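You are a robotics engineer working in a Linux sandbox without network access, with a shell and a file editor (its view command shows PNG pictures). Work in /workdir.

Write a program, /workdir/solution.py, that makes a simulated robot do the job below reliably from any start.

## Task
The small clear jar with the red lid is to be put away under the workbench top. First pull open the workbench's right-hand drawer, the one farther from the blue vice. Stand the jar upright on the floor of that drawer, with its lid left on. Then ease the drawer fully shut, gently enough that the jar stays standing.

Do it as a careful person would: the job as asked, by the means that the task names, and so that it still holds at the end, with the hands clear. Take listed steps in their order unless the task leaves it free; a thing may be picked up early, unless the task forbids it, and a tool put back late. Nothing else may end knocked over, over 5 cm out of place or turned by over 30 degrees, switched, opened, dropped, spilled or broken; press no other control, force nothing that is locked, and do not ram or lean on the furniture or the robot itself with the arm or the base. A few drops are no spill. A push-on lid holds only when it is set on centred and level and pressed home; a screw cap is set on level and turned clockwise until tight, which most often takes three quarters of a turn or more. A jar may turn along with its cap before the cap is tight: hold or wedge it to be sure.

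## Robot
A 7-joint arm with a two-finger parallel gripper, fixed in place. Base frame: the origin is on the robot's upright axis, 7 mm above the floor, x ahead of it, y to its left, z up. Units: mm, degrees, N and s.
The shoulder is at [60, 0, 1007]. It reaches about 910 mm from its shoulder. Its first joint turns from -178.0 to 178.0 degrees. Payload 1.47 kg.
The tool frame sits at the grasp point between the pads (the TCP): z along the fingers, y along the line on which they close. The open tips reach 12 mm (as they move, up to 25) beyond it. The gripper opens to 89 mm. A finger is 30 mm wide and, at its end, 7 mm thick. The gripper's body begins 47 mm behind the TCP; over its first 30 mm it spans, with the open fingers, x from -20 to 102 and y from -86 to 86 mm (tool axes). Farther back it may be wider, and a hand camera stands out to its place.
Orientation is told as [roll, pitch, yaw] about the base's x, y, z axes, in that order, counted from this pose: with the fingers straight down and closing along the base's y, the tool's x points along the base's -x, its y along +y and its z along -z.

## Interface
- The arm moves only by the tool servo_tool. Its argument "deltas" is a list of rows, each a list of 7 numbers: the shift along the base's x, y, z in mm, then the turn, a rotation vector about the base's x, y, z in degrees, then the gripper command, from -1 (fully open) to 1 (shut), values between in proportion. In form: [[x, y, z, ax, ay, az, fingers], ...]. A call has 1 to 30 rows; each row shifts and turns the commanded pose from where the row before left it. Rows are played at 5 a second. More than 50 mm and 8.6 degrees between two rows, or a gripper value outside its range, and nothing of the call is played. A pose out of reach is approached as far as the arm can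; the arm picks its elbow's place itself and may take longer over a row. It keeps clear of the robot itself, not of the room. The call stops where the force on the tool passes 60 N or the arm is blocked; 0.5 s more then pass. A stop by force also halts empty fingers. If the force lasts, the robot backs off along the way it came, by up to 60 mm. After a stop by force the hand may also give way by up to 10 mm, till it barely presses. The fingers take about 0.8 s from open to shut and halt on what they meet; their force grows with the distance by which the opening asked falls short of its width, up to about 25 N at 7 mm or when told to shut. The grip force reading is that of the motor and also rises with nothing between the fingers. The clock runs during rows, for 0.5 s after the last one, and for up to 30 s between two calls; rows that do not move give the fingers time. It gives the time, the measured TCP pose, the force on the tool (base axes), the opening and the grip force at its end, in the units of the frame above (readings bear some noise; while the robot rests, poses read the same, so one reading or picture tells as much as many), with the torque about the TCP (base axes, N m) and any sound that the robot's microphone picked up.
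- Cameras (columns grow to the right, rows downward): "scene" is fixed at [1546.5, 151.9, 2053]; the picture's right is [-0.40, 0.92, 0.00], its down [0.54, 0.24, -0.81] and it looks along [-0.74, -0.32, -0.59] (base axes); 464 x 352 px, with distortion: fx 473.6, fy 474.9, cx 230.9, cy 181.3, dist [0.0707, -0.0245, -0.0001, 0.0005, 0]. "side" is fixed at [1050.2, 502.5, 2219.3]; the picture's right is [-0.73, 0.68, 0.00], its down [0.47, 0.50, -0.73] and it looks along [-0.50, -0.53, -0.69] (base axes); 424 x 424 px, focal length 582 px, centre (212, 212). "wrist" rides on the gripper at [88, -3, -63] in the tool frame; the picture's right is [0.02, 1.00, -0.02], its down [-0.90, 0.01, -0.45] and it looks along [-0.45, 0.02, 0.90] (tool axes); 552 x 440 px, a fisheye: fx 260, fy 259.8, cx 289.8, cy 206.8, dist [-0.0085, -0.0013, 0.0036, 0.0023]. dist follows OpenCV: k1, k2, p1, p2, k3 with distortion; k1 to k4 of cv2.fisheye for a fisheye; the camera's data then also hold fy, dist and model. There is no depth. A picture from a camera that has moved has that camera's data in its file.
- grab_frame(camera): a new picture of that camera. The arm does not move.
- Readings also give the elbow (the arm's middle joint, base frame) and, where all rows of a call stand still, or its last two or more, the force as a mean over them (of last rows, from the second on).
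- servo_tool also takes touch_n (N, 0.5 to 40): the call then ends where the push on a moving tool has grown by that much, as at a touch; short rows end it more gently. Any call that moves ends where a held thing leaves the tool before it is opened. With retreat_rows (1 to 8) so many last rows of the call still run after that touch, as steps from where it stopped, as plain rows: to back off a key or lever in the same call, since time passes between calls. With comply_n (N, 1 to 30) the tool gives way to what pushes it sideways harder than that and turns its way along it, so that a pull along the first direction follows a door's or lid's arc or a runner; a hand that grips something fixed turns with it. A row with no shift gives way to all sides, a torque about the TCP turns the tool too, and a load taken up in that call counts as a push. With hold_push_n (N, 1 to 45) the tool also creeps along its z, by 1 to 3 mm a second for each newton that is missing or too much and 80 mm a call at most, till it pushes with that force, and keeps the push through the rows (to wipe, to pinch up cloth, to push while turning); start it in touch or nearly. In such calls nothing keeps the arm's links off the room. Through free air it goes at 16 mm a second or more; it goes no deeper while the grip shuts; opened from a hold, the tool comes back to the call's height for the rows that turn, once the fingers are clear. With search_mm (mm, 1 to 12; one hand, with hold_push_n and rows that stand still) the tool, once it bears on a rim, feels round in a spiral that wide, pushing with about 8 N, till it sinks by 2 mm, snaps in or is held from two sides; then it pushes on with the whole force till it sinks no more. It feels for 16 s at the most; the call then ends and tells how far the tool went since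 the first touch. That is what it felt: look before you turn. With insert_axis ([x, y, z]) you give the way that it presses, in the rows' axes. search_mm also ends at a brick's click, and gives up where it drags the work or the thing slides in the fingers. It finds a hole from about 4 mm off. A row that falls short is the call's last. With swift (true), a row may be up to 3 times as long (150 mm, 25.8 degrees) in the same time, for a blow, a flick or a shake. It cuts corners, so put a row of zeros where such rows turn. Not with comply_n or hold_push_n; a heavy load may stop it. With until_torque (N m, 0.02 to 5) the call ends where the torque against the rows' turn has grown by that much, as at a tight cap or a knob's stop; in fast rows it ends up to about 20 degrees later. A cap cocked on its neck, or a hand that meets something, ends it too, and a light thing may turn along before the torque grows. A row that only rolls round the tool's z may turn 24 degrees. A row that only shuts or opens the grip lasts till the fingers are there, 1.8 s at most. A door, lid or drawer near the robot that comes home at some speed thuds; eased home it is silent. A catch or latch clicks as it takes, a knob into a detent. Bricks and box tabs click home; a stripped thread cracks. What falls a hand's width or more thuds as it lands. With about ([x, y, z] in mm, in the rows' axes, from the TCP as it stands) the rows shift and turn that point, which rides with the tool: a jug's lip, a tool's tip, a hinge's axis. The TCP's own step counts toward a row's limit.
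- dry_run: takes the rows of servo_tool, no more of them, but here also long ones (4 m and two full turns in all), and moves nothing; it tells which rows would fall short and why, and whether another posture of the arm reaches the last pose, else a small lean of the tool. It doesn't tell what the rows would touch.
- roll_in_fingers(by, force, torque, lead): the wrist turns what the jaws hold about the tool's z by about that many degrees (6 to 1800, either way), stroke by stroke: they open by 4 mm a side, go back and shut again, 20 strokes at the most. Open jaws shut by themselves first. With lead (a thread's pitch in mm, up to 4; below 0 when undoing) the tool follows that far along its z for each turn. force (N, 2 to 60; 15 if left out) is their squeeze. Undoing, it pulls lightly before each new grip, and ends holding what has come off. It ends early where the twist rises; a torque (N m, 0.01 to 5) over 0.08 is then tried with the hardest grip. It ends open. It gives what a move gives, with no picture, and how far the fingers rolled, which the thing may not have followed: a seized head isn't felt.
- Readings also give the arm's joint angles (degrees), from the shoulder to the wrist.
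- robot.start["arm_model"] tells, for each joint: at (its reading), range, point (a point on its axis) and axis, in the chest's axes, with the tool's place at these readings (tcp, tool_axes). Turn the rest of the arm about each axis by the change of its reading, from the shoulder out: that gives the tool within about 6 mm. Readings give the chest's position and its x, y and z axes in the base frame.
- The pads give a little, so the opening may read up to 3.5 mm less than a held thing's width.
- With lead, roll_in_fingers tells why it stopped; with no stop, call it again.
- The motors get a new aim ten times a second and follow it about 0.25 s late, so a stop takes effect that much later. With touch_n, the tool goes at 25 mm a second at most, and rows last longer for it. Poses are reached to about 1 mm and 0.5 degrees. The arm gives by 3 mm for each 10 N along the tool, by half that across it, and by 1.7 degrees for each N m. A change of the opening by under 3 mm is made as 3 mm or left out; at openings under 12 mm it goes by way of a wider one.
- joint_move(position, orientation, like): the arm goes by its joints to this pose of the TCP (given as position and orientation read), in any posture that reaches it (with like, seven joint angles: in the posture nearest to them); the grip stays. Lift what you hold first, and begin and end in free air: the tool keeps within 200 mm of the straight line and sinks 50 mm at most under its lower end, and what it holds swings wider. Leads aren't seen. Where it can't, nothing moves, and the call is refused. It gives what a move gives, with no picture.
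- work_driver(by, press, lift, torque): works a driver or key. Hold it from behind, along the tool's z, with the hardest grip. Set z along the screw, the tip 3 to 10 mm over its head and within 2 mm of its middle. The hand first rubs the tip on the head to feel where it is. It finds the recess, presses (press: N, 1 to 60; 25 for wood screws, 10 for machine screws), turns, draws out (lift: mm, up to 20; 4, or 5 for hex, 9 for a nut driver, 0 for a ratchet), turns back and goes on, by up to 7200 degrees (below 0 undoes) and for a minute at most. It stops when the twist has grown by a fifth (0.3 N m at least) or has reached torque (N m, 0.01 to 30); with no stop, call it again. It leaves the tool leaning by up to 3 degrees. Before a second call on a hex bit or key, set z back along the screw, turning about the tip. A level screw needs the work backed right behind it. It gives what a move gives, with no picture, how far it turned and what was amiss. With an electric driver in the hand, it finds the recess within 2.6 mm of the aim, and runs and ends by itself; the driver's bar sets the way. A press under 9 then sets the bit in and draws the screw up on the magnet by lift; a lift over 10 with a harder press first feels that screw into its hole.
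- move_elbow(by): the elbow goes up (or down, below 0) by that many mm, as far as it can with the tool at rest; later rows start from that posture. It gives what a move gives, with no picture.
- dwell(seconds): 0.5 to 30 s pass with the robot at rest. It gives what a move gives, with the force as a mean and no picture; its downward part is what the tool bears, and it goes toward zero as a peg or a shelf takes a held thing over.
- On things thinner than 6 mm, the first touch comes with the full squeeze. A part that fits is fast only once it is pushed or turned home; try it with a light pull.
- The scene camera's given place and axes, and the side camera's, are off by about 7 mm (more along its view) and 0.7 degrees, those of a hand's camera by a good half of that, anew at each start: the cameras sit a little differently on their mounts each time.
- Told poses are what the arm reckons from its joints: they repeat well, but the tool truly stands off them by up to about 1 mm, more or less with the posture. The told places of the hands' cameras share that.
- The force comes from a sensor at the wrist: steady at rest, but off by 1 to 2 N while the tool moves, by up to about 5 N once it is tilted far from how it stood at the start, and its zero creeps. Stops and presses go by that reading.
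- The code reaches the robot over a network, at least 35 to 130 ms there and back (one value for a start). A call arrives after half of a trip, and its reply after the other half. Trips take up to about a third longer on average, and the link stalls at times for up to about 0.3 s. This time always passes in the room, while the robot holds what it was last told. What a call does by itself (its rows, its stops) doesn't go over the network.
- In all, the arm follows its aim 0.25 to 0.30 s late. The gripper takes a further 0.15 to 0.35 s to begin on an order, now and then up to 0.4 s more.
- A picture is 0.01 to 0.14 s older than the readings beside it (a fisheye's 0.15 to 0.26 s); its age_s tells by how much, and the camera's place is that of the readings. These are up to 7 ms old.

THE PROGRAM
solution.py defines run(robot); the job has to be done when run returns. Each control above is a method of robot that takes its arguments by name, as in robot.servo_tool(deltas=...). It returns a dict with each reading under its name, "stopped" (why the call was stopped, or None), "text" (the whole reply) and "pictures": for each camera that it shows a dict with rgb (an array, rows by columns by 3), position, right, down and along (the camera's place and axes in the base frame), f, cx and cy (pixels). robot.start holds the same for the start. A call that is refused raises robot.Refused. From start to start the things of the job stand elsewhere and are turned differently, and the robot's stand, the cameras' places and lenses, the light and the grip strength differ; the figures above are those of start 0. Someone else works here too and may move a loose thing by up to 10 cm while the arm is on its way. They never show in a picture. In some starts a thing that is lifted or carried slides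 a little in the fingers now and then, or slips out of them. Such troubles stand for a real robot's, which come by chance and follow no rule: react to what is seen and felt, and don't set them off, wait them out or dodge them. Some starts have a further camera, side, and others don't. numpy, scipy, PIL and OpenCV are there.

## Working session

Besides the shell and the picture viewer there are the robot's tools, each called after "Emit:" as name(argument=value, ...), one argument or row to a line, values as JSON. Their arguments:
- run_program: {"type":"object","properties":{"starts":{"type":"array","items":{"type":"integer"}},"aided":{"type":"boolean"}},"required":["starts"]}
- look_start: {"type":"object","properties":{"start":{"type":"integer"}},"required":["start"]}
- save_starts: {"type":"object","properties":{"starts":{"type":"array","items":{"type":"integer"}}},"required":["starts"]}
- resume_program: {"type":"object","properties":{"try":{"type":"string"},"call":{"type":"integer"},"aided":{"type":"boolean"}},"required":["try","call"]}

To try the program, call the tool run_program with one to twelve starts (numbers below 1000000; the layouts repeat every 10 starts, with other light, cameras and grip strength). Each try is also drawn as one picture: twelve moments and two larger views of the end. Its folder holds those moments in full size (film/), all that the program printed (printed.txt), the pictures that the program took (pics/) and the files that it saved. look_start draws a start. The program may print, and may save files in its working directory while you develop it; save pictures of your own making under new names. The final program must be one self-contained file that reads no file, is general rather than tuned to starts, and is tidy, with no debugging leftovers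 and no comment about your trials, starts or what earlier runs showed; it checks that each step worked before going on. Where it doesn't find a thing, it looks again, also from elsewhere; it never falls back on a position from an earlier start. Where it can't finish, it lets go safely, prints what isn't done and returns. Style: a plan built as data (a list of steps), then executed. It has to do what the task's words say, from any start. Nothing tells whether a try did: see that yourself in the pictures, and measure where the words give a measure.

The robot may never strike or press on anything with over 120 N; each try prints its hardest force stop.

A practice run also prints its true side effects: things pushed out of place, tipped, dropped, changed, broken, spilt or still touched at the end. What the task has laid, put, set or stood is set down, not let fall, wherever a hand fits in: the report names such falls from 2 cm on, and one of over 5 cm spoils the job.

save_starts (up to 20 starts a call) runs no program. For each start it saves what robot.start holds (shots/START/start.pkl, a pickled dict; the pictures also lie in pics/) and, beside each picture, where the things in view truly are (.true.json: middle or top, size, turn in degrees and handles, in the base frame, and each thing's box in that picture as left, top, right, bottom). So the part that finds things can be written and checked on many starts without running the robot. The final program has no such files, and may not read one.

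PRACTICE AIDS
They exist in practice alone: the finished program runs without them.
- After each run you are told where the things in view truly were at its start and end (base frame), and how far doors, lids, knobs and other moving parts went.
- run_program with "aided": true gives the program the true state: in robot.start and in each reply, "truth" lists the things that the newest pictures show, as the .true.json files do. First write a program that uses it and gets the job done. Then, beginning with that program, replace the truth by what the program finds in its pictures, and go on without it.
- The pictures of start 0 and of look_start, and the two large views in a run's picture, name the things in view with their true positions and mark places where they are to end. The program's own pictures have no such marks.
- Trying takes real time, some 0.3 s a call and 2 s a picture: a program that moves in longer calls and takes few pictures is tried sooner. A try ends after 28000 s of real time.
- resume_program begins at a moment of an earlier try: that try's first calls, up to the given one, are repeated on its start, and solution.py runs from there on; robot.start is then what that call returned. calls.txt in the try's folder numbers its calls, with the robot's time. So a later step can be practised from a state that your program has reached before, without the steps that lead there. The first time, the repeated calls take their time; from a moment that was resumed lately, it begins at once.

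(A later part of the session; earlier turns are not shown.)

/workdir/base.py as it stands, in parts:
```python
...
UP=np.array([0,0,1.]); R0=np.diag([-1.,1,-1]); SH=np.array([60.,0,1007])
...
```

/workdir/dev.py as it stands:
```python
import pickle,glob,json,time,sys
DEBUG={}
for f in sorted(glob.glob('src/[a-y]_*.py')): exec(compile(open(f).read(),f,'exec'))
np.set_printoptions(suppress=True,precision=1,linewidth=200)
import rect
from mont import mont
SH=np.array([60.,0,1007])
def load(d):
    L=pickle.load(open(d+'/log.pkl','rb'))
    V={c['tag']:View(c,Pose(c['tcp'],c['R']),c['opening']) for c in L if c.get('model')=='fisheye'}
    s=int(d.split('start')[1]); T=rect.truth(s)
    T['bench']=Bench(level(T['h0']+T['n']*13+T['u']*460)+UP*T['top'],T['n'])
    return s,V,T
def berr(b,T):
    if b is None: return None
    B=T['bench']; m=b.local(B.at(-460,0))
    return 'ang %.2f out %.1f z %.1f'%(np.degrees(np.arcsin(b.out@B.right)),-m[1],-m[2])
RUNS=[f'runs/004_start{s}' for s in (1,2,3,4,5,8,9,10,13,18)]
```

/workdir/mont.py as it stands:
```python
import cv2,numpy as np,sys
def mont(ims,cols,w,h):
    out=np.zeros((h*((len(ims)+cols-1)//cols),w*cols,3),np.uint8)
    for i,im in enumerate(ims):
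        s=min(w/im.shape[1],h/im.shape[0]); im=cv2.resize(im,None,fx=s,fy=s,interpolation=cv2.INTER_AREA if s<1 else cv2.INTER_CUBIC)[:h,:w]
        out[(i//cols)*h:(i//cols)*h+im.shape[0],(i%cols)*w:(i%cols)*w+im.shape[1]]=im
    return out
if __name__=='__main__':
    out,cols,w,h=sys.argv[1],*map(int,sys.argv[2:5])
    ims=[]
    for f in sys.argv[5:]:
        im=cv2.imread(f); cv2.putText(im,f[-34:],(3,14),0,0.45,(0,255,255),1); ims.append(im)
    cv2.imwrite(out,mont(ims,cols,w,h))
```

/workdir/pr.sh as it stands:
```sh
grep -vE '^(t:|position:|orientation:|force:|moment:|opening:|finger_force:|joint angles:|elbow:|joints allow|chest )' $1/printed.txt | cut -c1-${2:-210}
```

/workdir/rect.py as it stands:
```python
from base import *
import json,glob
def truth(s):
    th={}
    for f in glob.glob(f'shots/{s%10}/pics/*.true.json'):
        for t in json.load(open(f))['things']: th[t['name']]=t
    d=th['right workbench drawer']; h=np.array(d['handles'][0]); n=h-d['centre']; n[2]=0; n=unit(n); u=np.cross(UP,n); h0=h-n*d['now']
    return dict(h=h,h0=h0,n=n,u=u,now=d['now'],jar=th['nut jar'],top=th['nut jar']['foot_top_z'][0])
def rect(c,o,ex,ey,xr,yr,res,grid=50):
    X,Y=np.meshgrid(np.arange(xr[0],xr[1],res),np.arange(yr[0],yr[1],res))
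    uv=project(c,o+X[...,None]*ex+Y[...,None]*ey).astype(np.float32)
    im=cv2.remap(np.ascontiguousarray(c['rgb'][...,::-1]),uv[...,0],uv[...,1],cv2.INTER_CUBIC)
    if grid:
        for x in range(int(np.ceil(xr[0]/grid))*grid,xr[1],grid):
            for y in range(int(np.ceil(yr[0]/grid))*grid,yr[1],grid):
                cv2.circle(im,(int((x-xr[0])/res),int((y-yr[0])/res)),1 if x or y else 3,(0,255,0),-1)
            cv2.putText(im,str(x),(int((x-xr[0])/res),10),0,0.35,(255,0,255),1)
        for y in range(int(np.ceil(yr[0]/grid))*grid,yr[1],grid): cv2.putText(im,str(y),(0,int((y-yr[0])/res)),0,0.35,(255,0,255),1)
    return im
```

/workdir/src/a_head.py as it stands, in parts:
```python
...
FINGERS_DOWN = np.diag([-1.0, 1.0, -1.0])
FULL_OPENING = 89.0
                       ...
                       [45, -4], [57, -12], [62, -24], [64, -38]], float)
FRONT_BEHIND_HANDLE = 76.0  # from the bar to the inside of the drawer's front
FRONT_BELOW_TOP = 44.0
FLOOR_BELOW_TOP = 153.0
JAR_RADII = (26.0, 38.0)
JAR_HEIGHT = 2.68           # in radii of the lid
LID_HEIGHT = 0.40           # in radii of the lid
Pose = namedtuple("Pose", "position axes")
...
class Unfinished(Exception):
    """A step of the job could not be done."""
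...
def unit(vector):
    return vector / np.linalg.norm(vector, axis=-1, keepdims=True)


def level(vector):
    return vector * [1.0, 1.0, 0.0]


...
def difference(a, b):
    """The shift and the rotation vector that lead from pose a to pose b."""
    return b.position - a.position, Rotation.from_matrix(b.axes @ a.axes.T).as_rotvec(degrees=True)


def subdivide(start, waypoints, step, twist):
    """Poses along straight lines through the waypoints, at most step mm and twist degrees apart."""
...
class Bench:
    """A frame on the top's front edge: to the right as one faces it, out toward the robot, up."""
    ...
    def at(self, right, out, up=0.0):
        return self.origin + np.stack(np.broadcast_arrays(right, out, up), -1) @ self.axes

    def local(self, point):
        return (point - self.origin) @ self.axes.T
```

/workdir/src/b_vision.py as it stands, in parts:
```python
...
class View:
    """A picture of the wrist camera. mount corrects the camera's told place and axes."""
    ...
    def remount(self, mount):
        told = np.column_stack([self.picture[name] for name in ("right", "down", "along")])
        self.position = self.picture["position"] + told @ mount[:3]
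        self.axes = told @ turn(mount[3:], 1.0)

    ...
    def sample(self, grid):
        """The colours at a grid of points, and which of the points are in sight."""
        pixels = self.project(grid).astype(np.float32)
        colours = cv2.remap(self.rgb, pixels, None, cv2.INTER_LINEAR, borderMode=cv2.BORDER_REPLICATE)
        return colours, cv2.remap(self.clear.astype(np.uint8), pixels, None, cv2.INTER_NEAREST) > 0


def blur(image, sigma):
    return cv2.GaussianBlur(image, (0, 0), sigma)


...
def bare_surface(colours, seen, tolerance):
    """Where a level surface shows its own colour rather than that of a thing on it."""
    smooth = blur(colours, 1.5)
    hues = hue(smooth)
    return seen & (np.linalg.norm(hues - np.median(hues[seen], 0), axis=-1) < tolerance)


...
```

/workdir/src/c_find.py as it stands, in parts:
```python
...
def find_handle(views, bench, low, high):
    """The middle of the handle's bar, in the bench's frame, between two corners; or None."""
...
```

View /workdir/m1.png

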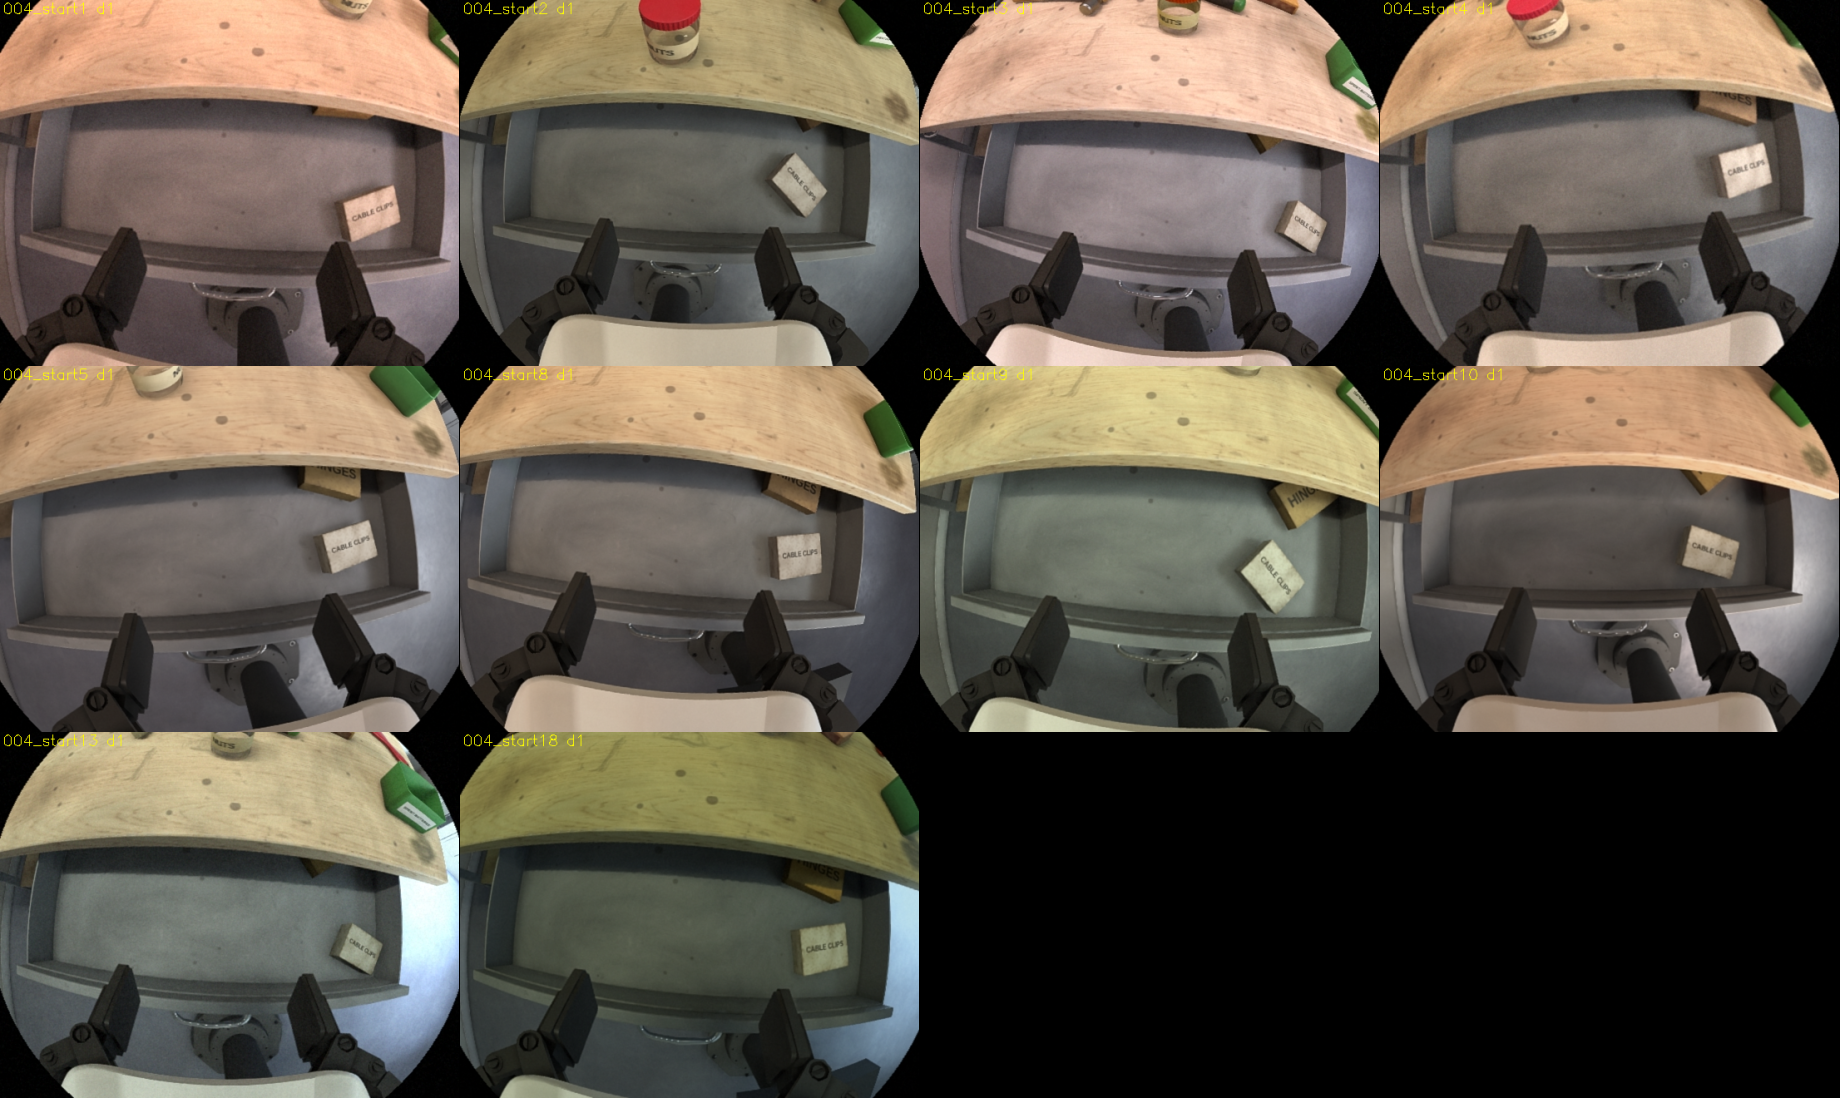

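View /workdir/m2.png

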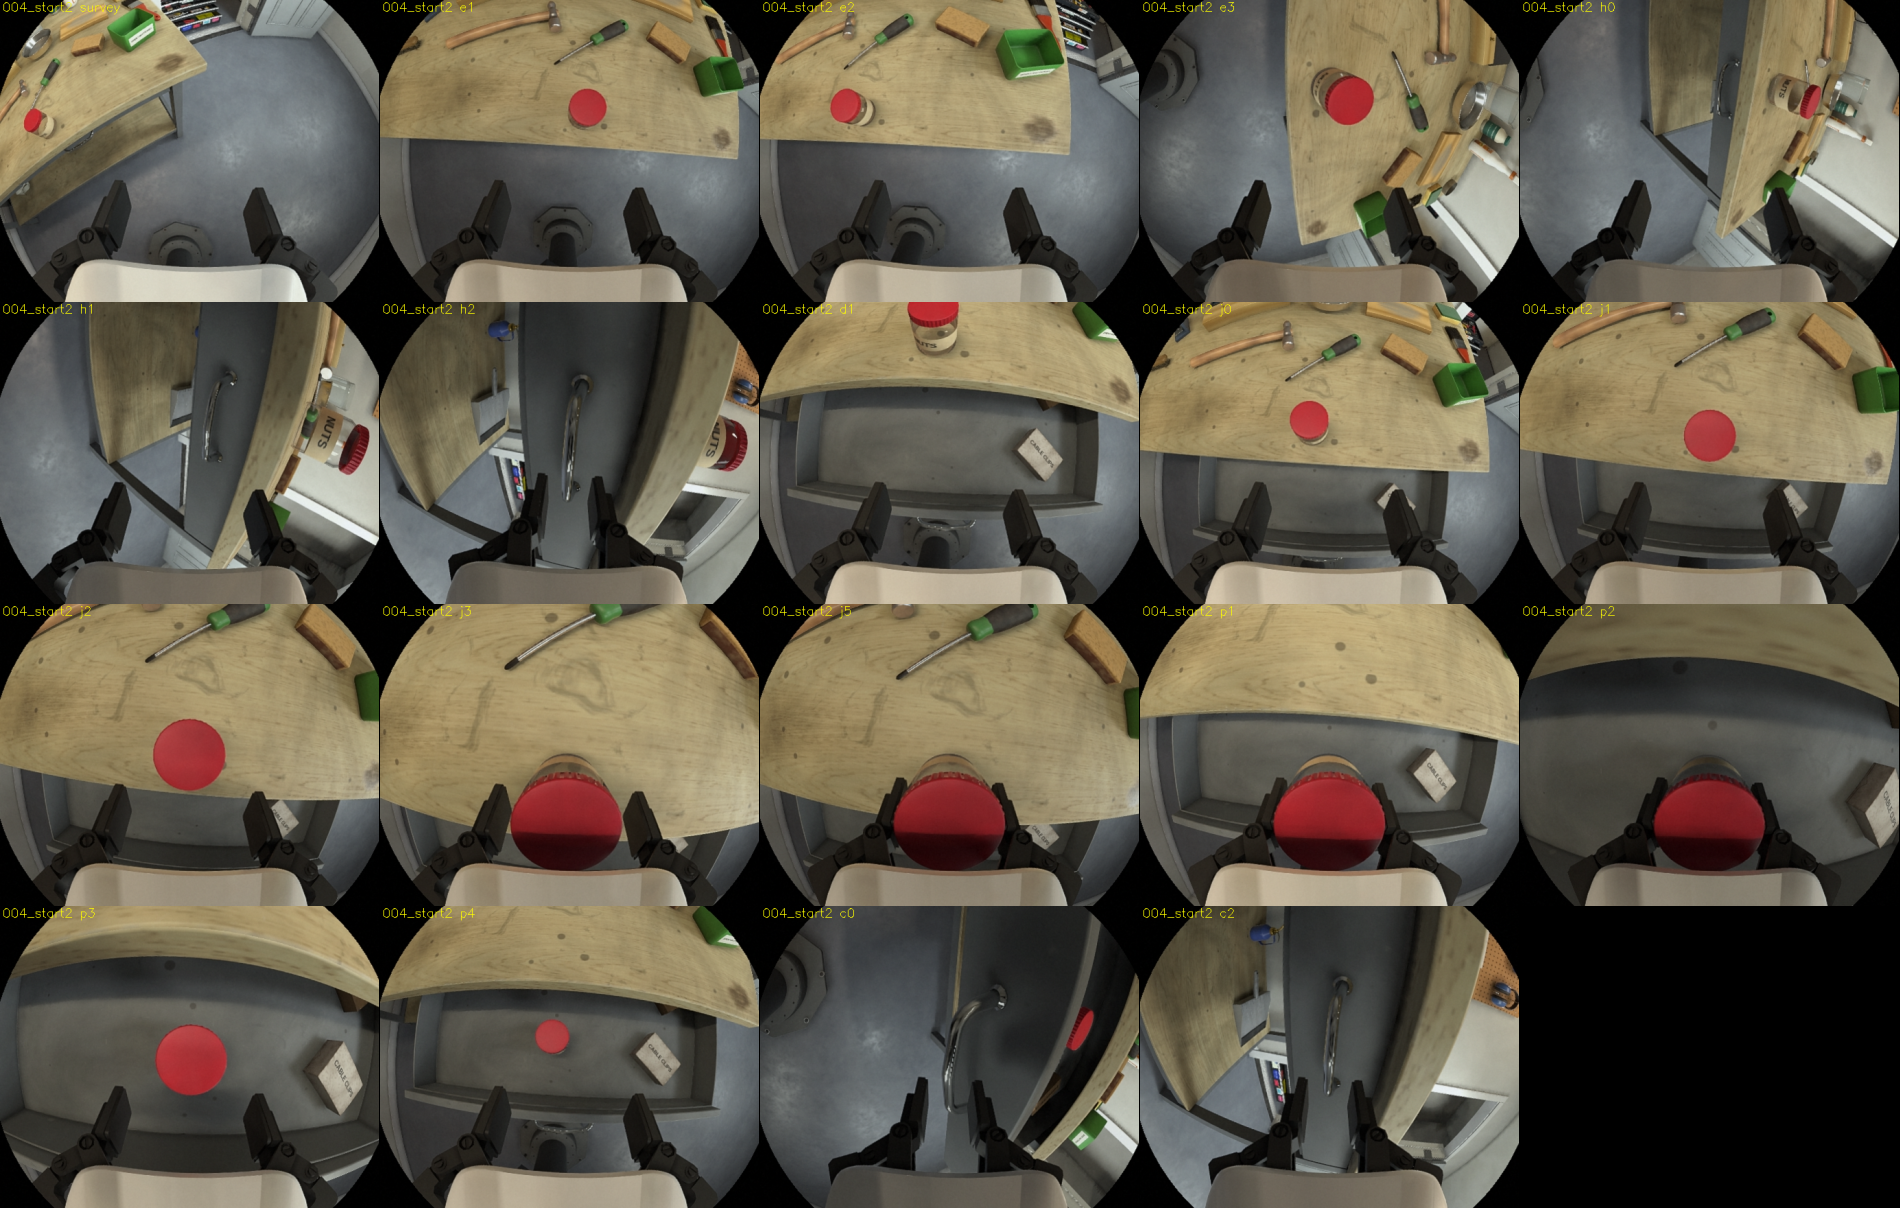

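View /workdir/start0/pics/000_scene.png

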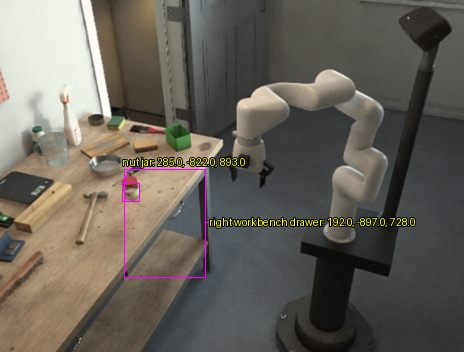

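```bash
cd /workdir && sh pr.sh runs/004_start10 260 | sed -n '7,18p;34,62p'; echo; sh pr.sh runs/005_start7 400 | head -30; python3 -c "
import pickle
s=pickle.load(open('shots/0/start.pkl','rb'))
print(s.keys()); print(s['text']); print(s['arm_model'])"
```

```text
grip t 18.1 [187.4, -548.1, 821.8] [49.6, 0.2, -179.3] F [-0.4, 1.5, 0.4] M [-0.07, -0.03, 0.05] op 31.6 0.0 J [-71.7, 20.3, -5.5, 123.2, -146.6, 14.6, 67.1] el 1264.0  
move t 19.7 [187.6, -614.4, 762.9] [78.3, -0.1, -179.6] F [0.0, 2.1, 0.6] M [0.05, 0.01, 0.0] op 31.6 0.0 J [-74.0, 41.3, 1.0, 122.0, -161.7, 62.4, 84.0] el 1193.1  
move t 22.2 [189.2, -657.8, 754.5] [77.9, 0.1, -179.3] F [0.0, 1.9, 0.8] M [0.07, 0.02, 0.0] op 31.6 0.1 J [-75.0, 46.7, 0.3, 111.6, -163.0, 57.0, 83.6] el 1170.0  
grip t 24.4 [189.2, -657.4, 752.7] [77.6, 0.4, -179.3] F [1.1, 3.2, -3.3] M [0.15, 0.0, -0.29] op 11.2 27.8 J [-75.1, 46.8, 0.4, 111.5, -163.1, 56.8, 83.8] el 1169.1  
pull t 27.0 [188.0, -575.8, 759.4] [50.0, 0.2, -179.6] F [1.8, -9.9, -15.3] M [-0.12, -0.16, -0.06] op 12.0 28.4 J [-75.0, 32.4, -1.7, 116.4, -151.9, 20.1, 72.8] el 1225.8  
pull t 29.6 [186.9, -487.0, 763.6] [33.2, 0.2, -179.7] F [0.9, -11.4, -12.9] M [-0.13, -0.13, -0.09] op 12.0 27.8 J [-64.2, 24.5, -15.6, 124.4, -132.9, 0.9, 55.9] el 1253.1  
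pull t 32.2 [185.3, -395.2, 764.3] [31.2, 0.2, -179.9] F [-0.7, -12.5, -14.1] M [-0.21, -0.08, -0.02] op 12.0 28.2 J [-60.2, 12.6, -15.6, 141.8, -133.9, 6.1, 58.3] el 1281.9  
grip t 35.3 [185.9, -394.9, 763.1] [29.8, 0.2, -179.0] F [-0.3, 1.0, 0.9] M [-0.08, -0.05, 0.02] op 32.0 0.0 J [-60.1, 13.4, -16.3, 140.8, -132.9, 4.1, 56.2] el 1279.9  
move t 36.3 [185.9, -353.5, 789.2] [30.0, -0.3, -179.5] F [-0.5, 1.1, 0.3] M [-0.11, -0.06, 0.02] op 32.0 0.1 J [-53.8, 1.0, -22.6, 152.9, -115.2, 7.1, 36.8] el 1298.9  
move t 38.0 [185.8, -407.7, 952.3] [24.9, 0.4, -179.2] F [-0.3, 0.9, 0.1] M [-0.11, -0.02, 0.01] op 32.0 0.0 J [-40.7, -24.2, -30.0, 148.0, -36.0, 33.9, -44.7] el 1292.9  
move t 41.0 [186.8, -498.3, 982.2] [-0.1, 34.6, 90.4] F [-0.4, 1.2, 0.1] M [-0.14, -0.03, 0.05] op 88.8 0.0 J [-57.4, -10.0, -17.8, 137.9, -32.1, 20.5, 40.8] el 1304.0  
THING right workbench drawer u 1 n 32 z -24 None None 261.2
move t 53.8 [283.3, -815.9, 949.4] [0.0, 44.0, 105.0] F [-0.5, 1.5, 0.1] M [-0.11, -0.04, 0.01] op 61.6 27.2 J [-70.9, 56.4, -6.9, 54.9, 9.4, 25.0, -4.4] el 1126.0  
JAR j5 [285.0, -823.0, 933.0] 0
move t 57.1 [217.7, -570.4, 949.0] [0.0, 43.6, 90.8] F [-0.5, 1.3, -0.2] M [-0.11, -0.04, 0.05] op 61.6 27.5 J [-10.1, 16.3, -64.3, 132.0, -2.8, -0.8, 24.2] el 1282.0  
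JAR p1 [218.0, -577.0, 932.0] 1
move t 60.0 [217.5, -570.8, 789.8] [0.1, 44.5, 90.7] F [-0.8, 1.4, -0.2] M [-0.11, -0.06, 0.08] op 61.6 27.4 J [-36.3, 39.3, -37.4, 131.6, -3.5, -25.0, 34.5] el 1207.9  
move t 61.9 [218.4, -570.7, 777.3] [0.1, 44.2, 90.9] F [-1.0, 1.4, 0.0] M [-0.1, -0.09, 0.09] op 61.6 27.1 J [-37.4, 41.1, -36.2, 130.9, -3.5, -26.0, 35.0] el 1199.9 stopped in row 7: the force on the tool changed by as much as was asked; the commanded pose no
stopped in row 7: the force on the tool changed by as much as was asked; the commanded pose now lies on the row's line, as far along as the tool got
JAR p2 [218.0, -577.0, 760.0] 0
floor rel bench -131.4547184027092
grip t 63.2 [218.6, -570.7, 777.2] [0.1, 44.2, 90.9] F [-0.6, 1.5, 0.3] M [-0.13, -0.06, 0.06] op 88.4 0.1 J [-37.4, 41.1, -36.2, 130.8, -3.5, -25.9, 35.0] el 1199.9  
move t 65.0 [217.6, -521.6, 827.6] [0.1, 44.2, 90.9] F [-0.7, 1.4, 0.2] M [-0.13, -0.05, 0.06] op 88.4 0.0 J [-22.9, 29.0, -46.4, 142.8, 1.6, -23.4, 29.4] el 1246.0  
JAR p3 [215.0, -575.0, 740.0] 0
move t 67.2 [186.1, -498.6, 982.6] [-0.1, 35.2, 90.7] F [-0.5, 1.2, 0.1] M [-0.14, -0.04, 0.05] op 88.4 0.0 J [47.0, 18.7, -120.6, 139.4, 17.9, 17.1, 3.6] el 1293.2  
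JAR p4 [215.0, -575.0, 740.0] 0
move t 70.3 [186.5, -408.6, 951.7] [25.1, -0.2, -179.1] F [-0.4, 1.1, -0.2] M [-0.15, -0.05, 0.03] op 88.4 0.0 J [78.2, 24.8, -148.0, 149.8, 9.5, 27.9, -77.9] el 1291.9  
grip t 72.0 [186.7, -408.7, 951.8] [25.1, -0.1, -179.2] F [-0.4, 0.9, 0.0] M [-0.12, -0.05, 0.03] op 32.0 0.1 J [78.2, 24.7, -148.0, 149.7, 9.6, 28.0, -77.8] el 1291.9  
move t 73.7 [185.0, -365.5, 790.5] [30.2, -0.1, -179.6] F [-0.5, 0.9, 0.1] M [-0.1, -0.05, 0.04] op 32.0 0.1 J [12.7, 16.3, -77.1, 166.8, -4.8, -17.6, -55.5] el 1285.0  
move t 75.8 [186.1, -378.7, 769.7] [30.2, -0.1, -179.1] F [-0.8, 1.5, 1.7] M [-0.16, -0.08, 0.06] op 32.0 0.4 J [-7.3, 21.2, -59.8, 163.4, -11.6, -22.3, -50.0] el 1270.9 stopped in row 4: the force on the tool changed by as much as was asked; the commanded pos
stopped in row 4: the force on the tool changed by as much as was asked; the commanded pose now lies on the row's line, as far along as the tool got
grip t 77.2 [185.3, -378.3, 768.3] [29.9, 0.1, -179.1] F [-0.6, 1.1, 0.1] M [-0.13, -0.06, 0.05] op 0.0 21.6 J [-8.4, 21.1, -59.2, 163.4, -12.2, -22.4, -49.8] el 1271.0  
push t 79.8 [186.1, -438.2, 766.9] [29.0, 0.0, -179.0] F [0.1, 14.4, 1.7] M [0.08, -0.03, 0.0] op 0.0 21.7 J [-29.0, 23.1, -45.7, 151.5, -22.2, -17.1, -46.4] el 1262.1  
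push t 82.5 [187.4, -503.8, 763.3] [38.8, -0.3, -179.1] F [-1.1, 13.4, -3.1] M [0.04, -0.05, 0.01] op 0.0 21.5 J [-31.5, 37.2, -44.8, 142.9, -17.0, -28.9, -44.9] el 1218.0  
push t 85.1 [188.3, -568.0, 758.0] [52.8, -0.4, -178.9] F [-1.1, 14.7, -7.3] M [0.16, 0.03, -0.02] op 0.0 20.7 J [-32.1, 55.4, -44.9, 132.7, -4.3, -43.6, -43.7] el 1142.9  
push t 87.7 [189.3, -635.6, 763.2] [77.6, 0.1, -179.5] F [-0.4, 22.1, 5.8] M [0.04, 0.01, -0.03] op 0.0 21.5 J [-32.8, 81.7, -45.4, 112.9, 25.6, -58.1, -44.6] el 1012.9  
home t 89.1 [190.3, -635.4, 763.0] [77.8, 0.1, -179.4] F [0.2, 6.9, 2.6] M [0.02, 0.02, 0.01] op 0.0 21.0 J [-32.6, 81.9, -45.4, 112.8, 25.9, -58.2, -44.5] el 1012.1 stopped in row 4: the force on the tool changed by as much as was asked; the commanded pose no
stopped in row 4: the force on the tool changed by as much as was asked; the commanded pose now lies on the row's line, as far along as the tool got
grip t 90.9 [190.3, -635.5, 763.0] [77.8, 0.0, -179.4] F [0.0, 2.1, 0.4] M [0.0, 0.01, 0.01] op 32.0 0.1 J [-32.6, 81.9, -45.5, 112.9, 25.8, -58.2, -44.5] el 1012.0  
move t 91.7 [187.4, -600.2, 766.5] [78.0, -0.4, -178.9] F [0.2, 2.1, 0.6] M [0.01, 0.02, -0.03] op 32.0 0.1 J [-29.3, 80.2, -44.4, 120.5, 26.8, -62.8, -43.8] el 1020.1  
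                                                                                                                                                                                                                                                                    

want [ -4. -40.   0. 142.  -0.  33.   0.] 0.0000
jmove 3.6 [-3.8, -40.2, 0.0, 142.4, -0.2, 32.9, 0.4]
nger_force: 0.2
want [-23.  -5.   0. 111. -12.  44.  22.] 0.0000
jmove 6.0 [-22.6, -5.8, -0.6, 111.2, -11.8, 43.9, 21.7]
want [-55.  -6.  30. 111.  -7.  44.  18.] 0.0000
jmove 8.3 [-55.6, -6.5, 30.6, 111.2, -6.3, 43.3, 17.8]
want [  8.  -6. -30. 111. -17.  45.  25.] 0.0000
jmove 10.4 [6.1, -6.3, -28.2, 110.9, -16.3, 44.5, 24.6]
want [-21. -30.   0. 157. -39.  19. -39.] 0.0001
jmove 12.5 [-20.1, -30.3, -0.5, 156.9, -39.6, 18.8, -38.1]
{'stopped': None, 'text': 'every row is in reach', 'every row is in reach': '', 'pictures': {}}
{'stopped': None, 'text': 'would fall short: row 13, 14, 15 (row 13: the arm is stretched; short by 25.0 mm and 0.0 degrees; no clear posture reaches the last pose from here)', 'would fall short': 'row 13, 14, 15 (row 13: the arm is stretched; short by 25.0 mm and 0.0 degrees; no clear posture reaches the last pose from here)', 'pictures': {}}
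want [-21. -30.   0. 157. -39.  19. -39.] 0.0000
jmove 13.6 [-20.0, -30.2, -0.6, 156.8, -39.4, 19.0, -38.0]
want [-46. -35.  30. 159.   5.  14. -70.] 0.0000
jmove 15.3 [-44.2, -34.2, 28.1, 159.1, 2.1, 14.4, -68.2]
elbow 16.5 [-38.9, -32.7, 21.0, 159.0, -9.8, 14.6, -59.6]
-9.8, 14.6, -59.6]
out of reach, approached as far as the arm can: row 1
dict_keys(['stopped', 'text', 't', 'position', 'orientation', 'force', 'moment', 'opening', 'finger_force', 'joint angles', 'elbow', 'chest position', 'chest axes', 'pictures', 'arm_model'])
t: 0.0
position: [364.2, -285.5, 1136.7]
orientation: [0.0, -0.1, 0.0]
force: [0.0, 0.0, 0.0]
moment: [0.0, 0.0, 0.0]
opening: 88.9
finger_force: 0.1
joint angles: [-30.2, -10.6, -11.4, 100.2, -2.0, 90.2, 138.6]
elbow: [52.1, -6.9, 1304.0]
chest position: [-0.1, 0.0, 1007.0]
chest axes: [[1.0, 0.0004, 0.0], [-0.0004, 1.0, 0.0], [0.0, 0.0, 1.0]]
{'at': [-30.19, -10.64, -11.38, 100.19, -2.02, 90.2, 138.6], 'range': [[-175.0, 175.0], [-116.0, 118.0], [-175.0, 175.0], [-3.0, 181.0], [-175.0, 175.0], [-95.0, 178.0], [-175.0, 175.0]], 'point': [[60.0, 0.0, 0.0], [60.0, 0.0, 0.0], [13.2, 27.2, 288.0], [51.8, -7.2, 297.5], [306.6, -235.5, 376.3], [306.6, -235.5, 376.3], [363.7, -285.8, 279.4]], 'axis': [[0.0, 0.0, 1.0], [0.5029, 0.8643, 0.0], [-0.1596, 0.0928, 0.9828], [0.6606, 0.7498, 0.0364], [0.7502, -0.6612, 0.0042], [0.6612, 0.7502, 0.0012], [0.0013, 0.0004, -1.0]], 'slides': [False, False, False, False, False, False, False], 'tcp': [363.9, -285.7, 129.6], 'tool_axes': [[-1.0, -0.0003, -0.0013], [-0.0003, 1.0, 0.0004], [0.0013, 0.0004, -1.0]]}
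```

```bash
cd /workdir && python3 - <<'E'
from dev import *
import json
for s in range(20):
    th={}
    for f in glob.glob(f'shots/{s}/pics/*.true.json'):
        for t in json.load(open(f))['things']: th[t['name']]=t
    d=th['right workbench drawer']; h=np.array(d['handles'][0]); n=unit(level(h-d['centre'])); u=np.cross(UP,n); h0=h-n*d['now']
    j=th['nut jar']; b=Bench(level(h0+n*13+u*460)+UP*j['foot_top_z'][0],n)
    st=pickle.load(open(f'shots/{s}/start.pkl','rb'))
    print(s,'az %.0f'%np.degrees(np.arctan2(-n[1],-n[0])),'sh',b.local(SH),'jar',b.local(np.array(j['centre'])),'X',d['now'],'plate',min(b.local(np.array([x,y,0.]))[1] for x in(-150,150) for y in(-130,215)).round(),st['joint angles'],list(th)[:6])
E
```

```text
0 az -89 sh [-339.6  653.6  154. ] jar [-554.  -171.2   40. ] X 0.0 plate 522.0 [-30.2, -10.6, -11.4, 100.2, -2.0, 90.2, 138.6] ['right workbench drawer', 'nut jar']
1 az -52 sh [-388.9  630.1  151. ] jar [-332.7 -148.3   43. ] X 0.0 plate 472.0 [-99.8, -18.6, 0.2, 109.6, 0.0, 89.0, 80.4] ['right workbench drawer', 'nut jar']
2 az 39 sh [-465.6  636.4  140. ] jar [-491.2  -63.6   40. ] X 0.0 plate 432.0 [78.9, -49.3, -40.1, 114.4, -30.4, 104.9, -138.5] ['right workbench drawer', 'nut jar']
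3 az -90 sh [-375.8  646.4  151. ] jar [-456.4 -157.    38. ] X 0.0 plate 516.0 [-68.5, -10.8, -0.1, 99.5, 0.0, 91.3, 111.5] ['right workbench drawer', 'nut jar']
4 az -93 sh [-385.4  664.8  141. ] jar [-532.9  -81.    38. ] X 75.7 plate 525.0 [-86.0, 6.3, -0.5, 90.6, -0.1, 83.0, 93.6] ['right workbench drawer', 'nut jar', 'jar lid', 'cross screwdriver']
5 az -86 sh [-367.2  652.8  148. ] jar [-519.7 -112.4   40. ] X 85.5 plate 517.0 [-58.0, -22.2, 0.0, 110.3, 0.2, 91.7, 122.0] ['right workbench drawer', 'nut jar']
6 az -50 sh [-365.1  566.5  147. ] jar [-304.8 -115.    43. ] X 0.0 plate 409.0 [-40.3, -13.1, 4.7, 116.0, 1.1, 77.0, 144.0] ['right workbench drawer', 'nut jar', 'jar lid']
7 az -39 sh [-332.9  596.6  141. ] jar [-230.7 -172.6   39. ] X 62.8 plate 445.0 [73.1, -55.2, -41.2, 119.2, -34.0, 105.1, -143.4] ['right workbench drawer', 'nut jar']
8 az -7 sh [-104.9  502.8  146. ] jar [-367.2 -216.6   44. ] X 88.1 plate 398.0 [60.4, -25.4, 0.4, 117.0, 0.2, 88.4, -119.2] ['right workbench drawer', 'nut jar']
9 az -92 sh [-343.3  676.6  149. ] jar [-373.3 -162.9   42. ] X 0.0 plate 538.0 [-95.5, -0.2, -0.6, 98.8, 0.0, 81.3, 83.9] ['right workbench drawer', 'nut jar', 'jar lid', 'spent battery tub']
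10 az -89 sh [-339.6  653.6  154. ] jar [-554.  -171.2   40. ] X 0.0 plate 522.0 [-57.3, -0.4, -0.5, 88.4, 0.0, 92.0, 122.2] ['right workbench drawer', 'nut jar']
11 az -52 sh [-388.9  630.1  151. ] jar [-332.7 -148.3   43. ] X 0.0 plate 472.0 [-38.0, -19.3, 7.6, 109.2, 2.5, 89.9, 149.2] ['right workbench drawer', 'nut jar']
12 az 39 sh [-465.6  636.4  140. ] jar [-491.2  -63.6   40. ] X 0.0 plate 432.0 [-83.1, -48.8, 49.3, 119.6, 34.9, 95.7, 138.4] ['right workbench drawer', 'nut jar']
13 az -90 sh [-375.8  646.4  151. ] jar [-456.4 -157.    38. ] X 0.0 plate 516.0 [-54.3, -3.8, 0.2, 95.9, 0.0, 87.8, 126.0] ['right workbench drawer', 'nut jar']
14 az -93 sh [-385.4  664.8  141. ] jar [-532.9  -81.    38. ] X 75.7 plate 525.0 [-98.8, -15.3, -1.0, 117.8, -0.3, 77.5, 80.2] ['right workbench drawer', 'nut jar', 'jar lid']
15 az -86 sh [-367.2  652.8  148. ] jar [-519.7 -112.4   40. ] X 85.5 plate 517.0 [-72.9, -5.7, -2.5, 104.9, -0.2, 80.8, 104.8] ['right workbench drawer', 'nut jar', 'jar lid']
16 az -50 sh [-365.1  566.5  147. ] jar [-304.8 -115.    43. ] X 0.0 plate 409.0 [80.6, -40.3, -57.5, 111.7, -33.1, 92.4, -151.0] ['right workbench drawer', 'nut jar']
17 az -39 sh [-334.8  597.   141. ] jar [-230.  -171.8   39. ] X 62.8 plate 446.0 [81.0, -59.3, -46.5, 120.3, -40.1, 104.6, -139.3] ['right workbench drawer', 'nut jar']
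18 az -7 sh [-104.9  502.8  146. ] jar [-367.2 -216.6   44. ] X 88.1 plate 398.0 [67.2, -49.5, -44.3, 118.8, -32.6, 99.5, -151.0] ['right workbench drawer', 'nut jar', 'spent battery tub']
19 az -92 sh [-343.3  676.6  149. ] jar [-373.3 -162.9   42. ] X 0.0 plate 538.0 [-61.2, -22.0, 0.1, 115.1, 0.1, 86.9, 119.0] ['right workbench drawer', 'nut jar']
```

```bash
cd /workdir && sed -i 's/^FRONT_BEHIND_HANDLE = 76.0/FRONT_BEHIND_HANDLE = 62.0/; s/^JAR_HEIGHT = 2.68 /JAR_HEIGHT = 2.72 /' src/a_head.py && cat >> src/c_find.py <<'E'


def find_room(view, bench, handle):
    """How far to the right a stretch of the drawer's floor is bare, near its middle; or None."""
    cell, half = 3.0, 120.0
    rights = handle[0] + np.arange(-330.0, 330.0, cell)
    outs = np.arange(35.0, handle[1] - FRONT_BEHIND_HANDLE - 45.0, cell)
    colours, seen = view.sample(bench.at(rights, outs[:, None], -FLOOR_BELOW_TOP))
    if seen.mean() < 0.5:
        return None
    shade = blur(np.log(colours.sum(-1) + 30.0), 2.0)
    even = np.hypot(*np.gradient(shade)) < 0.03
    clutter = 1.0 - (bare_surface(colours, seen, 0.1) & even).mean(0)
    clutter = ndimage.maximum_filter1d(ndimage.uniform_filter1d(clutter, 15), int(2 * half / cell),
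                                       mode="constant", cval=1.0)
    DEBUG['clutter'] = np.round(clutter[40:-40:10] * 100)
    free = rights[clutter < 0.1]
    return free[np.abs(free - handle[0]).argmin()] if len(free) else None
E
cat > src/d_arm.py <<'E'


# ---------------------------------------------------------------- the arm

class Kinematics:
    """A model of the arm, to foresee the postures through which a path of the tool leads."""

    def __init__(self, start):
        model = {name: np.array(value, float) for name, value in start["arm_model"].items()}
        chest, axes = np.array(start["chest position"]), np.array(start["chest axes"])
        self.zero, (self.low, self.high) = model["at"], model["range"].T
        self.points, self.hinges = chest + model["point"] @ axes, unit(model["axis"] @ axes)
        self.tool = Pose(chest + model["tcp"] @ axes, (model["tool_axes"] @ axes).T)
        self.shoulder = self.points[0]

    def forward(self, joints):
        """The tool's pose, the Jacobian (metres and radians) and the elbow's place."""
        turns = Rotation.from_rotvec(self.hinges * (joints - self.zero)[:, None], degrees=True).as_matrix()
        axes, shift, points, hinges = np.eye(3), np.zeros(3), [], []
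        for point, hinge, own in zip(self.points, self.hinges, turns):
            points.append(axes @ point + shift)
            hinges.append(axes @ hinge)
            shift, axes = shift + axes @ (point - own @ point), axes @ own
        tool = Pose(axes @ self.tool.position + shift, axes @ self.tool.axes)
        return tool, np.hstack([np.cross(hinges, tool.position - points) / 1000.0, hinges]).T, points[3]

    def solve(self, joints, goal, free=np.ones(7)):
        """The posture that reaches goal with the least change of the free joints; or None."""
        for _ in range(40):
            tool, jacobian, _ = self.forward(joints)
            shift, spin = difference(tool, goal)
            error, jacobian = np.append(shift / 1000.0, np.radians(spin)), jacobian * free
            if np.linalg.norm(error) < 1e-3:
                return joints
            change = jacobian.T @ np.linalg.solve(jacobian @ jacobian.T + 1e-5 * np.eye(6), error)
            joints = joints + np.degrees(change) * min(1.0, 0.3 / np.abs(change).max())
        return None

    def strain(self, joints, poses):
        """How near the arm comes to a joint's limit, a singularity or a low elbow along the poses."""
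        strains = []
        for pose in poses:
            joints = self.solve(joints, pose)
            if joints is None:
                return np.inf
            _, jacobian, elbow = self.forward(joints)
            room = np.append(np.minimum(joints - self.low, self.high - joints) / [40, 25, 40, 12, 25, 12, 25],
                             [np.linalg.svd(jacobian, compute_uv=False)[-1] / 0.06,
                              (elbow[2] - self.shoulder[2] + 60.0) / 100.0])
            if room.min() <= 0:
                return np.inf
            strains.append((room ** -4).sum())
        return max(strains) + np.mean(strains)

    def postures(self, poses):
        """The postures at the first pose from which the arm can follow the rest, easiest first."""
        x, y, _ = poses[0].position - self.shoulder
        bearing, found = np.degrees(np.arctan2(y, x)), []
        for swivel in range(-75, 76, 15):
            seed = np.array([bearing - swivel, 10.0, swivel, 110.0, 0.0, 50.0, 0.0])
            joints = self.solve(seed, poses[0], free=np.arange(7) != 2)
            if joints is not None:
                found.append((self.strain(joints, poses) * (1 + abs(swivel) / 200), joints))
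        DEBUG['post'] = [(round(j[2]), round(s, 1)) for s, j in found]
        return [joints for strain, joints in sorted(found, key=lambda pair: pair[0]) if strain < np.inf]


class Arm:
    """The robot's controls in terms of poses. aim is the commanded pose, which rows start from."""

    def __init__(self, robot):
        self.robot, self.reading = robot, robot.start
        self.model = Kinematics(robot.start)
        self.aim, self.fingers, self.heard = self.pose, -1.0, ""

    @property
    def pose(self):
        told = Rotation.from_euler("xyz", self.reading["orientation"], degrees=True).as_matrix()
        return Pose(np.array(self.reading["position"], float), told @ FINGERS_DOWN)

    @property
    def opening(self):
        return self.reading["opening"]

    def rows(self, poses):
        return [[*np.concatenate(difference(a, b)).tolist(), self.fingers]
                for a, b in zip([self.aim] + poses, poses)]

    def play(self, poses, **options):
        """Go through the poses, one a row. False if the arm stopped or fell short on the way."""
        self.heard = ""
        for first in range(0, len(poses), 30):
            batch = poses[first:first + 30]
            self.reading = self.robot.servo_tool(deltas=self.rows(batch), **options)
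            DEBUG['show'](self, batch, options)
            self.heard += str(self.reading.get("heard", ""))
            if self.reading["stopped"] or "out of reach" in self.reading["text"]:
                self.aim = self.pose
                return False
            self.aim = batch[-1]
        return True

    def move(self, *waypoints, step=40.0):
        if not self.play(subdivide(self.aim, waypoints, step, 8.0)):
            raise Unfinished(self.reading["stopped"] or "a pose is out of reach")

    def feel(self, goal, force, step=5.0):
        """Creep toward goal till the push on the tool grows by force. True if it got there."""
        return self.play(subdivide(self.aim, [goal], step, 4.0), touch_n=force)

    def grip(self, opening):
        self.fingers = float(1.0 - 2.0 * opening / FULL_OPENING)
        self.play([self.aim])

    def prepare(self, *waypoints):
        """Go to the first waypoint, high over the bench, in a posture that suits the later ones."""
        first, poses = waypoints[0], subdivide(waypoints[0], waypoints, 35.0, 12.0)
        orientation = Rotation.from_matrix(first.axes @ FINGERS_DOWN).as_euler("xyz", degrees=True)
        for joints in self.model.postures(poses):
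            try:
                self.reading = self.robot.joint_move(position=first.position.tolist(),
                                                     orientation=orientation.tolist(), like=joints.tolist())
            except self.robot.Refused:
                DEBUG['print']('refused', joints)
                continue
            DEBUG['print']('posture', joints, DEBUG['post']); DEBUG['show'](self, [first], {})
            self.aim = self.pose
            if self.reading["stopped"]:
                raise Unfinished(self.reading["stopped"])
            if "fall short" not in self.robot.dry_run(deltas=self.rows(list(waypoints)))["text"]:
                return
            DEBUG['print'](self.robot.dry_run(deltas=self.rows(list(waypoints)))["text"])
        raise Unfinished("no posture of the arm suits the way")

    def look(self, mount):
        self.play([self.aim] * 2)
        picture = self.robot.grab_frame(camera="wrist")["pictures"]["wrist"]
        DEBUG['snap'](self, picture)
        return View(picture, self.pose, self.opening, mount)
E
cat > t4.py <<'E'
from dev import *
cal=pickle.load(open('cal.pkl','rb'))
for d in RUNS:
    s,V,T=load(d); t=time.time(); m,o,n=cal[d]; b=Bench(o,n)
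    for v in V.values(): v.remount(m)
    h=b.local(T['h0']-3*T['n']+T['n']*277)
    r=find_room(V['d1'],b,h); print(s,r-h[0],DEBUG['clutter'],end=' ')
    r=find_room(V['p4'],b,h); print(r and r-h[0],end=' ')
    g=find_handle([V['c0']],b,h-[10,30,0],h+[10,30,0]); print(g-h if g is not None else None,DEBUG['ev'],end=' ')
    h=b.local(T['h0']-3*T['n'])
    g=find_handle([V['c2']],b,h-[0,20,6],h+[0,30,6]); print(g-h if g is not None else None,DEBUG['ev'])
E
python3 t4.py; grep -h -B1 -A12 'heard' runs/004_start2/printed.txt | head -30; grep -h 'joints allow\|short\|out of reach' runs/00*/printed.txt | cut -c1-250 | sort | uniq -c | head
```

```text
1 0.0 [ 0.  0.  0.  0.  0.  0.  0.  0. 18. 47. 47. 47. 47. 59.] 0.0 [-0.2  4.5  0. ] [51.] [0.  6.3 3. ] [58.]
2 0.0 [ 0.  0.  0.  0.  0.  0.  0.  8. 50. 73. 73. 73. 73. 73.] -210.0 [-1.   3.8  0. ] [51.] [0.  5.5 3.8] [62.]
3 0.0 [ 0.  0.  0.  0.  0.  0.  0.  0.  0.  1. 28. 61. 64. 64.] -207.0 [7.2 0.  0. ] [46.] [0.  8.5 3.8] [60.]
4 0.0 [ 0.  0.  0.  0.  0.  0.  0.  1. 11. 37. 51. 51. 51. 69.] -207.00000000000006 [1.2 2.2 0. ] [47.] None [17.]
5 0.0 [ 0.  0.  0.  0.  0.  0.  0.  0. 16. 48. 57. 57. 57. 70.] -210.00000000000006 [2.  4.5 0. ] [49.] [0.  7.  1.5] [58.]
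8 0.0 [ 0.  0.  0.  0.  0.  0.  0.  0.  2. 44. 65. 65. 65. 65.] None [1.2 6.  0. ] [52.] [ 0.  10.7  3.8] [59.]
9 -33.0 [ 0.  0.  0.  0.  0.  0. 11. 53. 66. 66. 66. 66. 66. 66.] None [-4.   2.2  0. ] [52.] [0. 4. 3.] [58.]
10 -3.0 [ 0.  0.  0.  0.  0.  0.  0. 10. 56. 65. 65. 65. 65. 65.] -207.00000000000006 [ 6.5 -6.   0. ] [38.] [ 0.  10.8  3. ] [65.]
13 0.0 [ 0.  0.  0.  0.  0.  0.  0.  0.  0.  0. 10. 45. 54. 54.] -204.0 [6.5 0.  0. ] [50.] [ 0.  11.5  0. ] [60.]
18 0.0 [ 0.  0.  0.  0.  0.  0.  0.  0.  0. 31. 58. 58. 58. 60.] None [0.5 7.5 0. ] [53.] [ 0. 10.  0.] [58.]
chest axes: [[1.0, 0.0, 0.0], [0.0, 1.0, 0.0], [0.0, 0.0, 1.0]]
heard: click
stopped in row 10: the force on the tool changed by as much as was asked; the commanded pose now lies on the row's line, as far along as the tool got
grip t 90.4 [564.8, 396.5, 767.5] [78.2, 0.4, -51.1] F [-1.2, -0.8, -1.8] M [0.19, -0.26, 0.01] op 32.0 0.0 J [56.0, 68.6, -21.6, 111.5, 4.2, -74.6, -69.2] el 1068.0  
move t 91.5 [519.0, 361.6, 779.4] [77.9, 0.0, -51.1] F [-1.4, -0.8, -1.7] M [0.18, -0.25, -0.02] op 32.0 0.2 J [58.1, 64.0, -21.6, 124.8, 4.7, -82.6, -69.7] el 1092.1  
                                                                                                                                                                                                                                                                                                                                                                                                                                                                                                                                                                                                                                                                                                                                                                                                                                                                                                                                                                                                                                                                                                                                                                                                                                                                                                        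                                                                                                                                                                                                                                                                                                                                                                                                                                                                                                                                                                                                                                                                                                                                                                                                                                                                                                                                                                                                                                                                                                                                                                                                                                                                                                                                                                                                                                                                                                                                                                                                                                                                                                                                                                                                                
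      2 dict_keys(['stopped', 'text', 't', 'position', 'orientation', 'force', 'moment', 'opening', 'finger_force', 'joint angles', 'elbow', "joints allow a turn about the tool's z of", 'chest position', 'chest axes', 'truth', 'pictures'])
      1 joints allow a turn about the tool's z of: [100.0, -360.0]
      2 joints allow a turn about the tool's z of: [110.0, -250.0]
      1 joints allow a turn about the tool's z of: [110.0, -260.0]
      1 joints allow a turn about the tool's z of: [110.0, -320.0]
      1 joints allow a turn about the tool's z of: [110.0, -360.0]
      1 joints allow a turn about the tool's z of: [120.0, -360.0]
      1 joints allow a turn about the tool's z of: [150.0, -220.0]
      1 joints allow a turn about the tool's z of: [150.0, -260.0]
      1 joints allow a turn about the tool's z of: [210.0, -230.0]
```

```bash
cd /workdir && cat > t5.py <<'E'
from dev import *
import dev
cal=pickle.load(open('cal.pkl','rb'))
B0=HANDLE_BOW.copy()
D=[]
for d in RUNS:
    s,V,T=load(d); m,o,n=cal[d]; b=Bench(o,n)
    for v in V.values(): v.remount(m)
    D.append((s,V,T,b))
for sx,sy in [(1,1),(1.03,1),(1.06,1),(1.09,1),(1.06,1.1),(1.06,0.9),(1.03,1.2)]:
    dev.HANDLE_BOW[:]=B0*[sx,sy]; E=[];F=[];ev=[]
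    for s,V,T,b in D:
        h=b.local(T['h']-3*T['n'])
        g=find_handle([V[k] for k in('h0','h1','h2')],b,h-[16,20,14],h+[15,20,15]); E.append(g-h); ev.append(DEBUG['ev'])
        g=find_handle([V[k] for k in('h2',)],b,h-[16,20,14],h+[15,20,15]); F.append(g-h)
    print(sx,sy,np.mean(E,0),np.std(E,0),np.mean(ev,0),np.mean(F,0),np.std(F,0))
E
python3 t5.py
```

```text
1 1 [2.1 3.5 1.4] [3.1 1.9 2.2] [45.1 42.1 54.5] [13.9 -5.8 -2.7] [1.7 3.4 3.9]
1.03 1 [2.5 1.8 0.3] [2.8 2.3 2.6] [44.2 41.1 53.5] [14.6 -7.4 -3.6] [0.3 3.7 4.5]
1.06 1 [ 2.1  0.9 -0.2] [1.9 2.2 2.7] [43.1 40.2 52. ] [14.8 -8.4 -4. ] [0.  3.7 4.8]
1.09 1 [ 1.7 -0.  -0.9] [2.3 2.5 2.8] [41.3 38.9 50.5] [14.8 -9.7 -4.6] [0.  3.8 5.1]
1.06 1.1 [1.9 1.9 0.5] [2.  2.3 2.7] [43.2 40.3 51.4] [14.5 -7.6 -3.6] [0.5 3.5 4.6]
1.06 0.9 [ 1.7  0.3 -0.4] [2.2 2.3 2.8] [42.7 40.5 52.5] [14.8 -9.3 -4.2] [0.  3.3 4.6]
1.03 1.2 [2.4 3.5 1.4] [2.7 1.8 2.2] [44.  41.6 52. ] [14.2 -6.  -3.2] [1.1 4.2 4.6]
```

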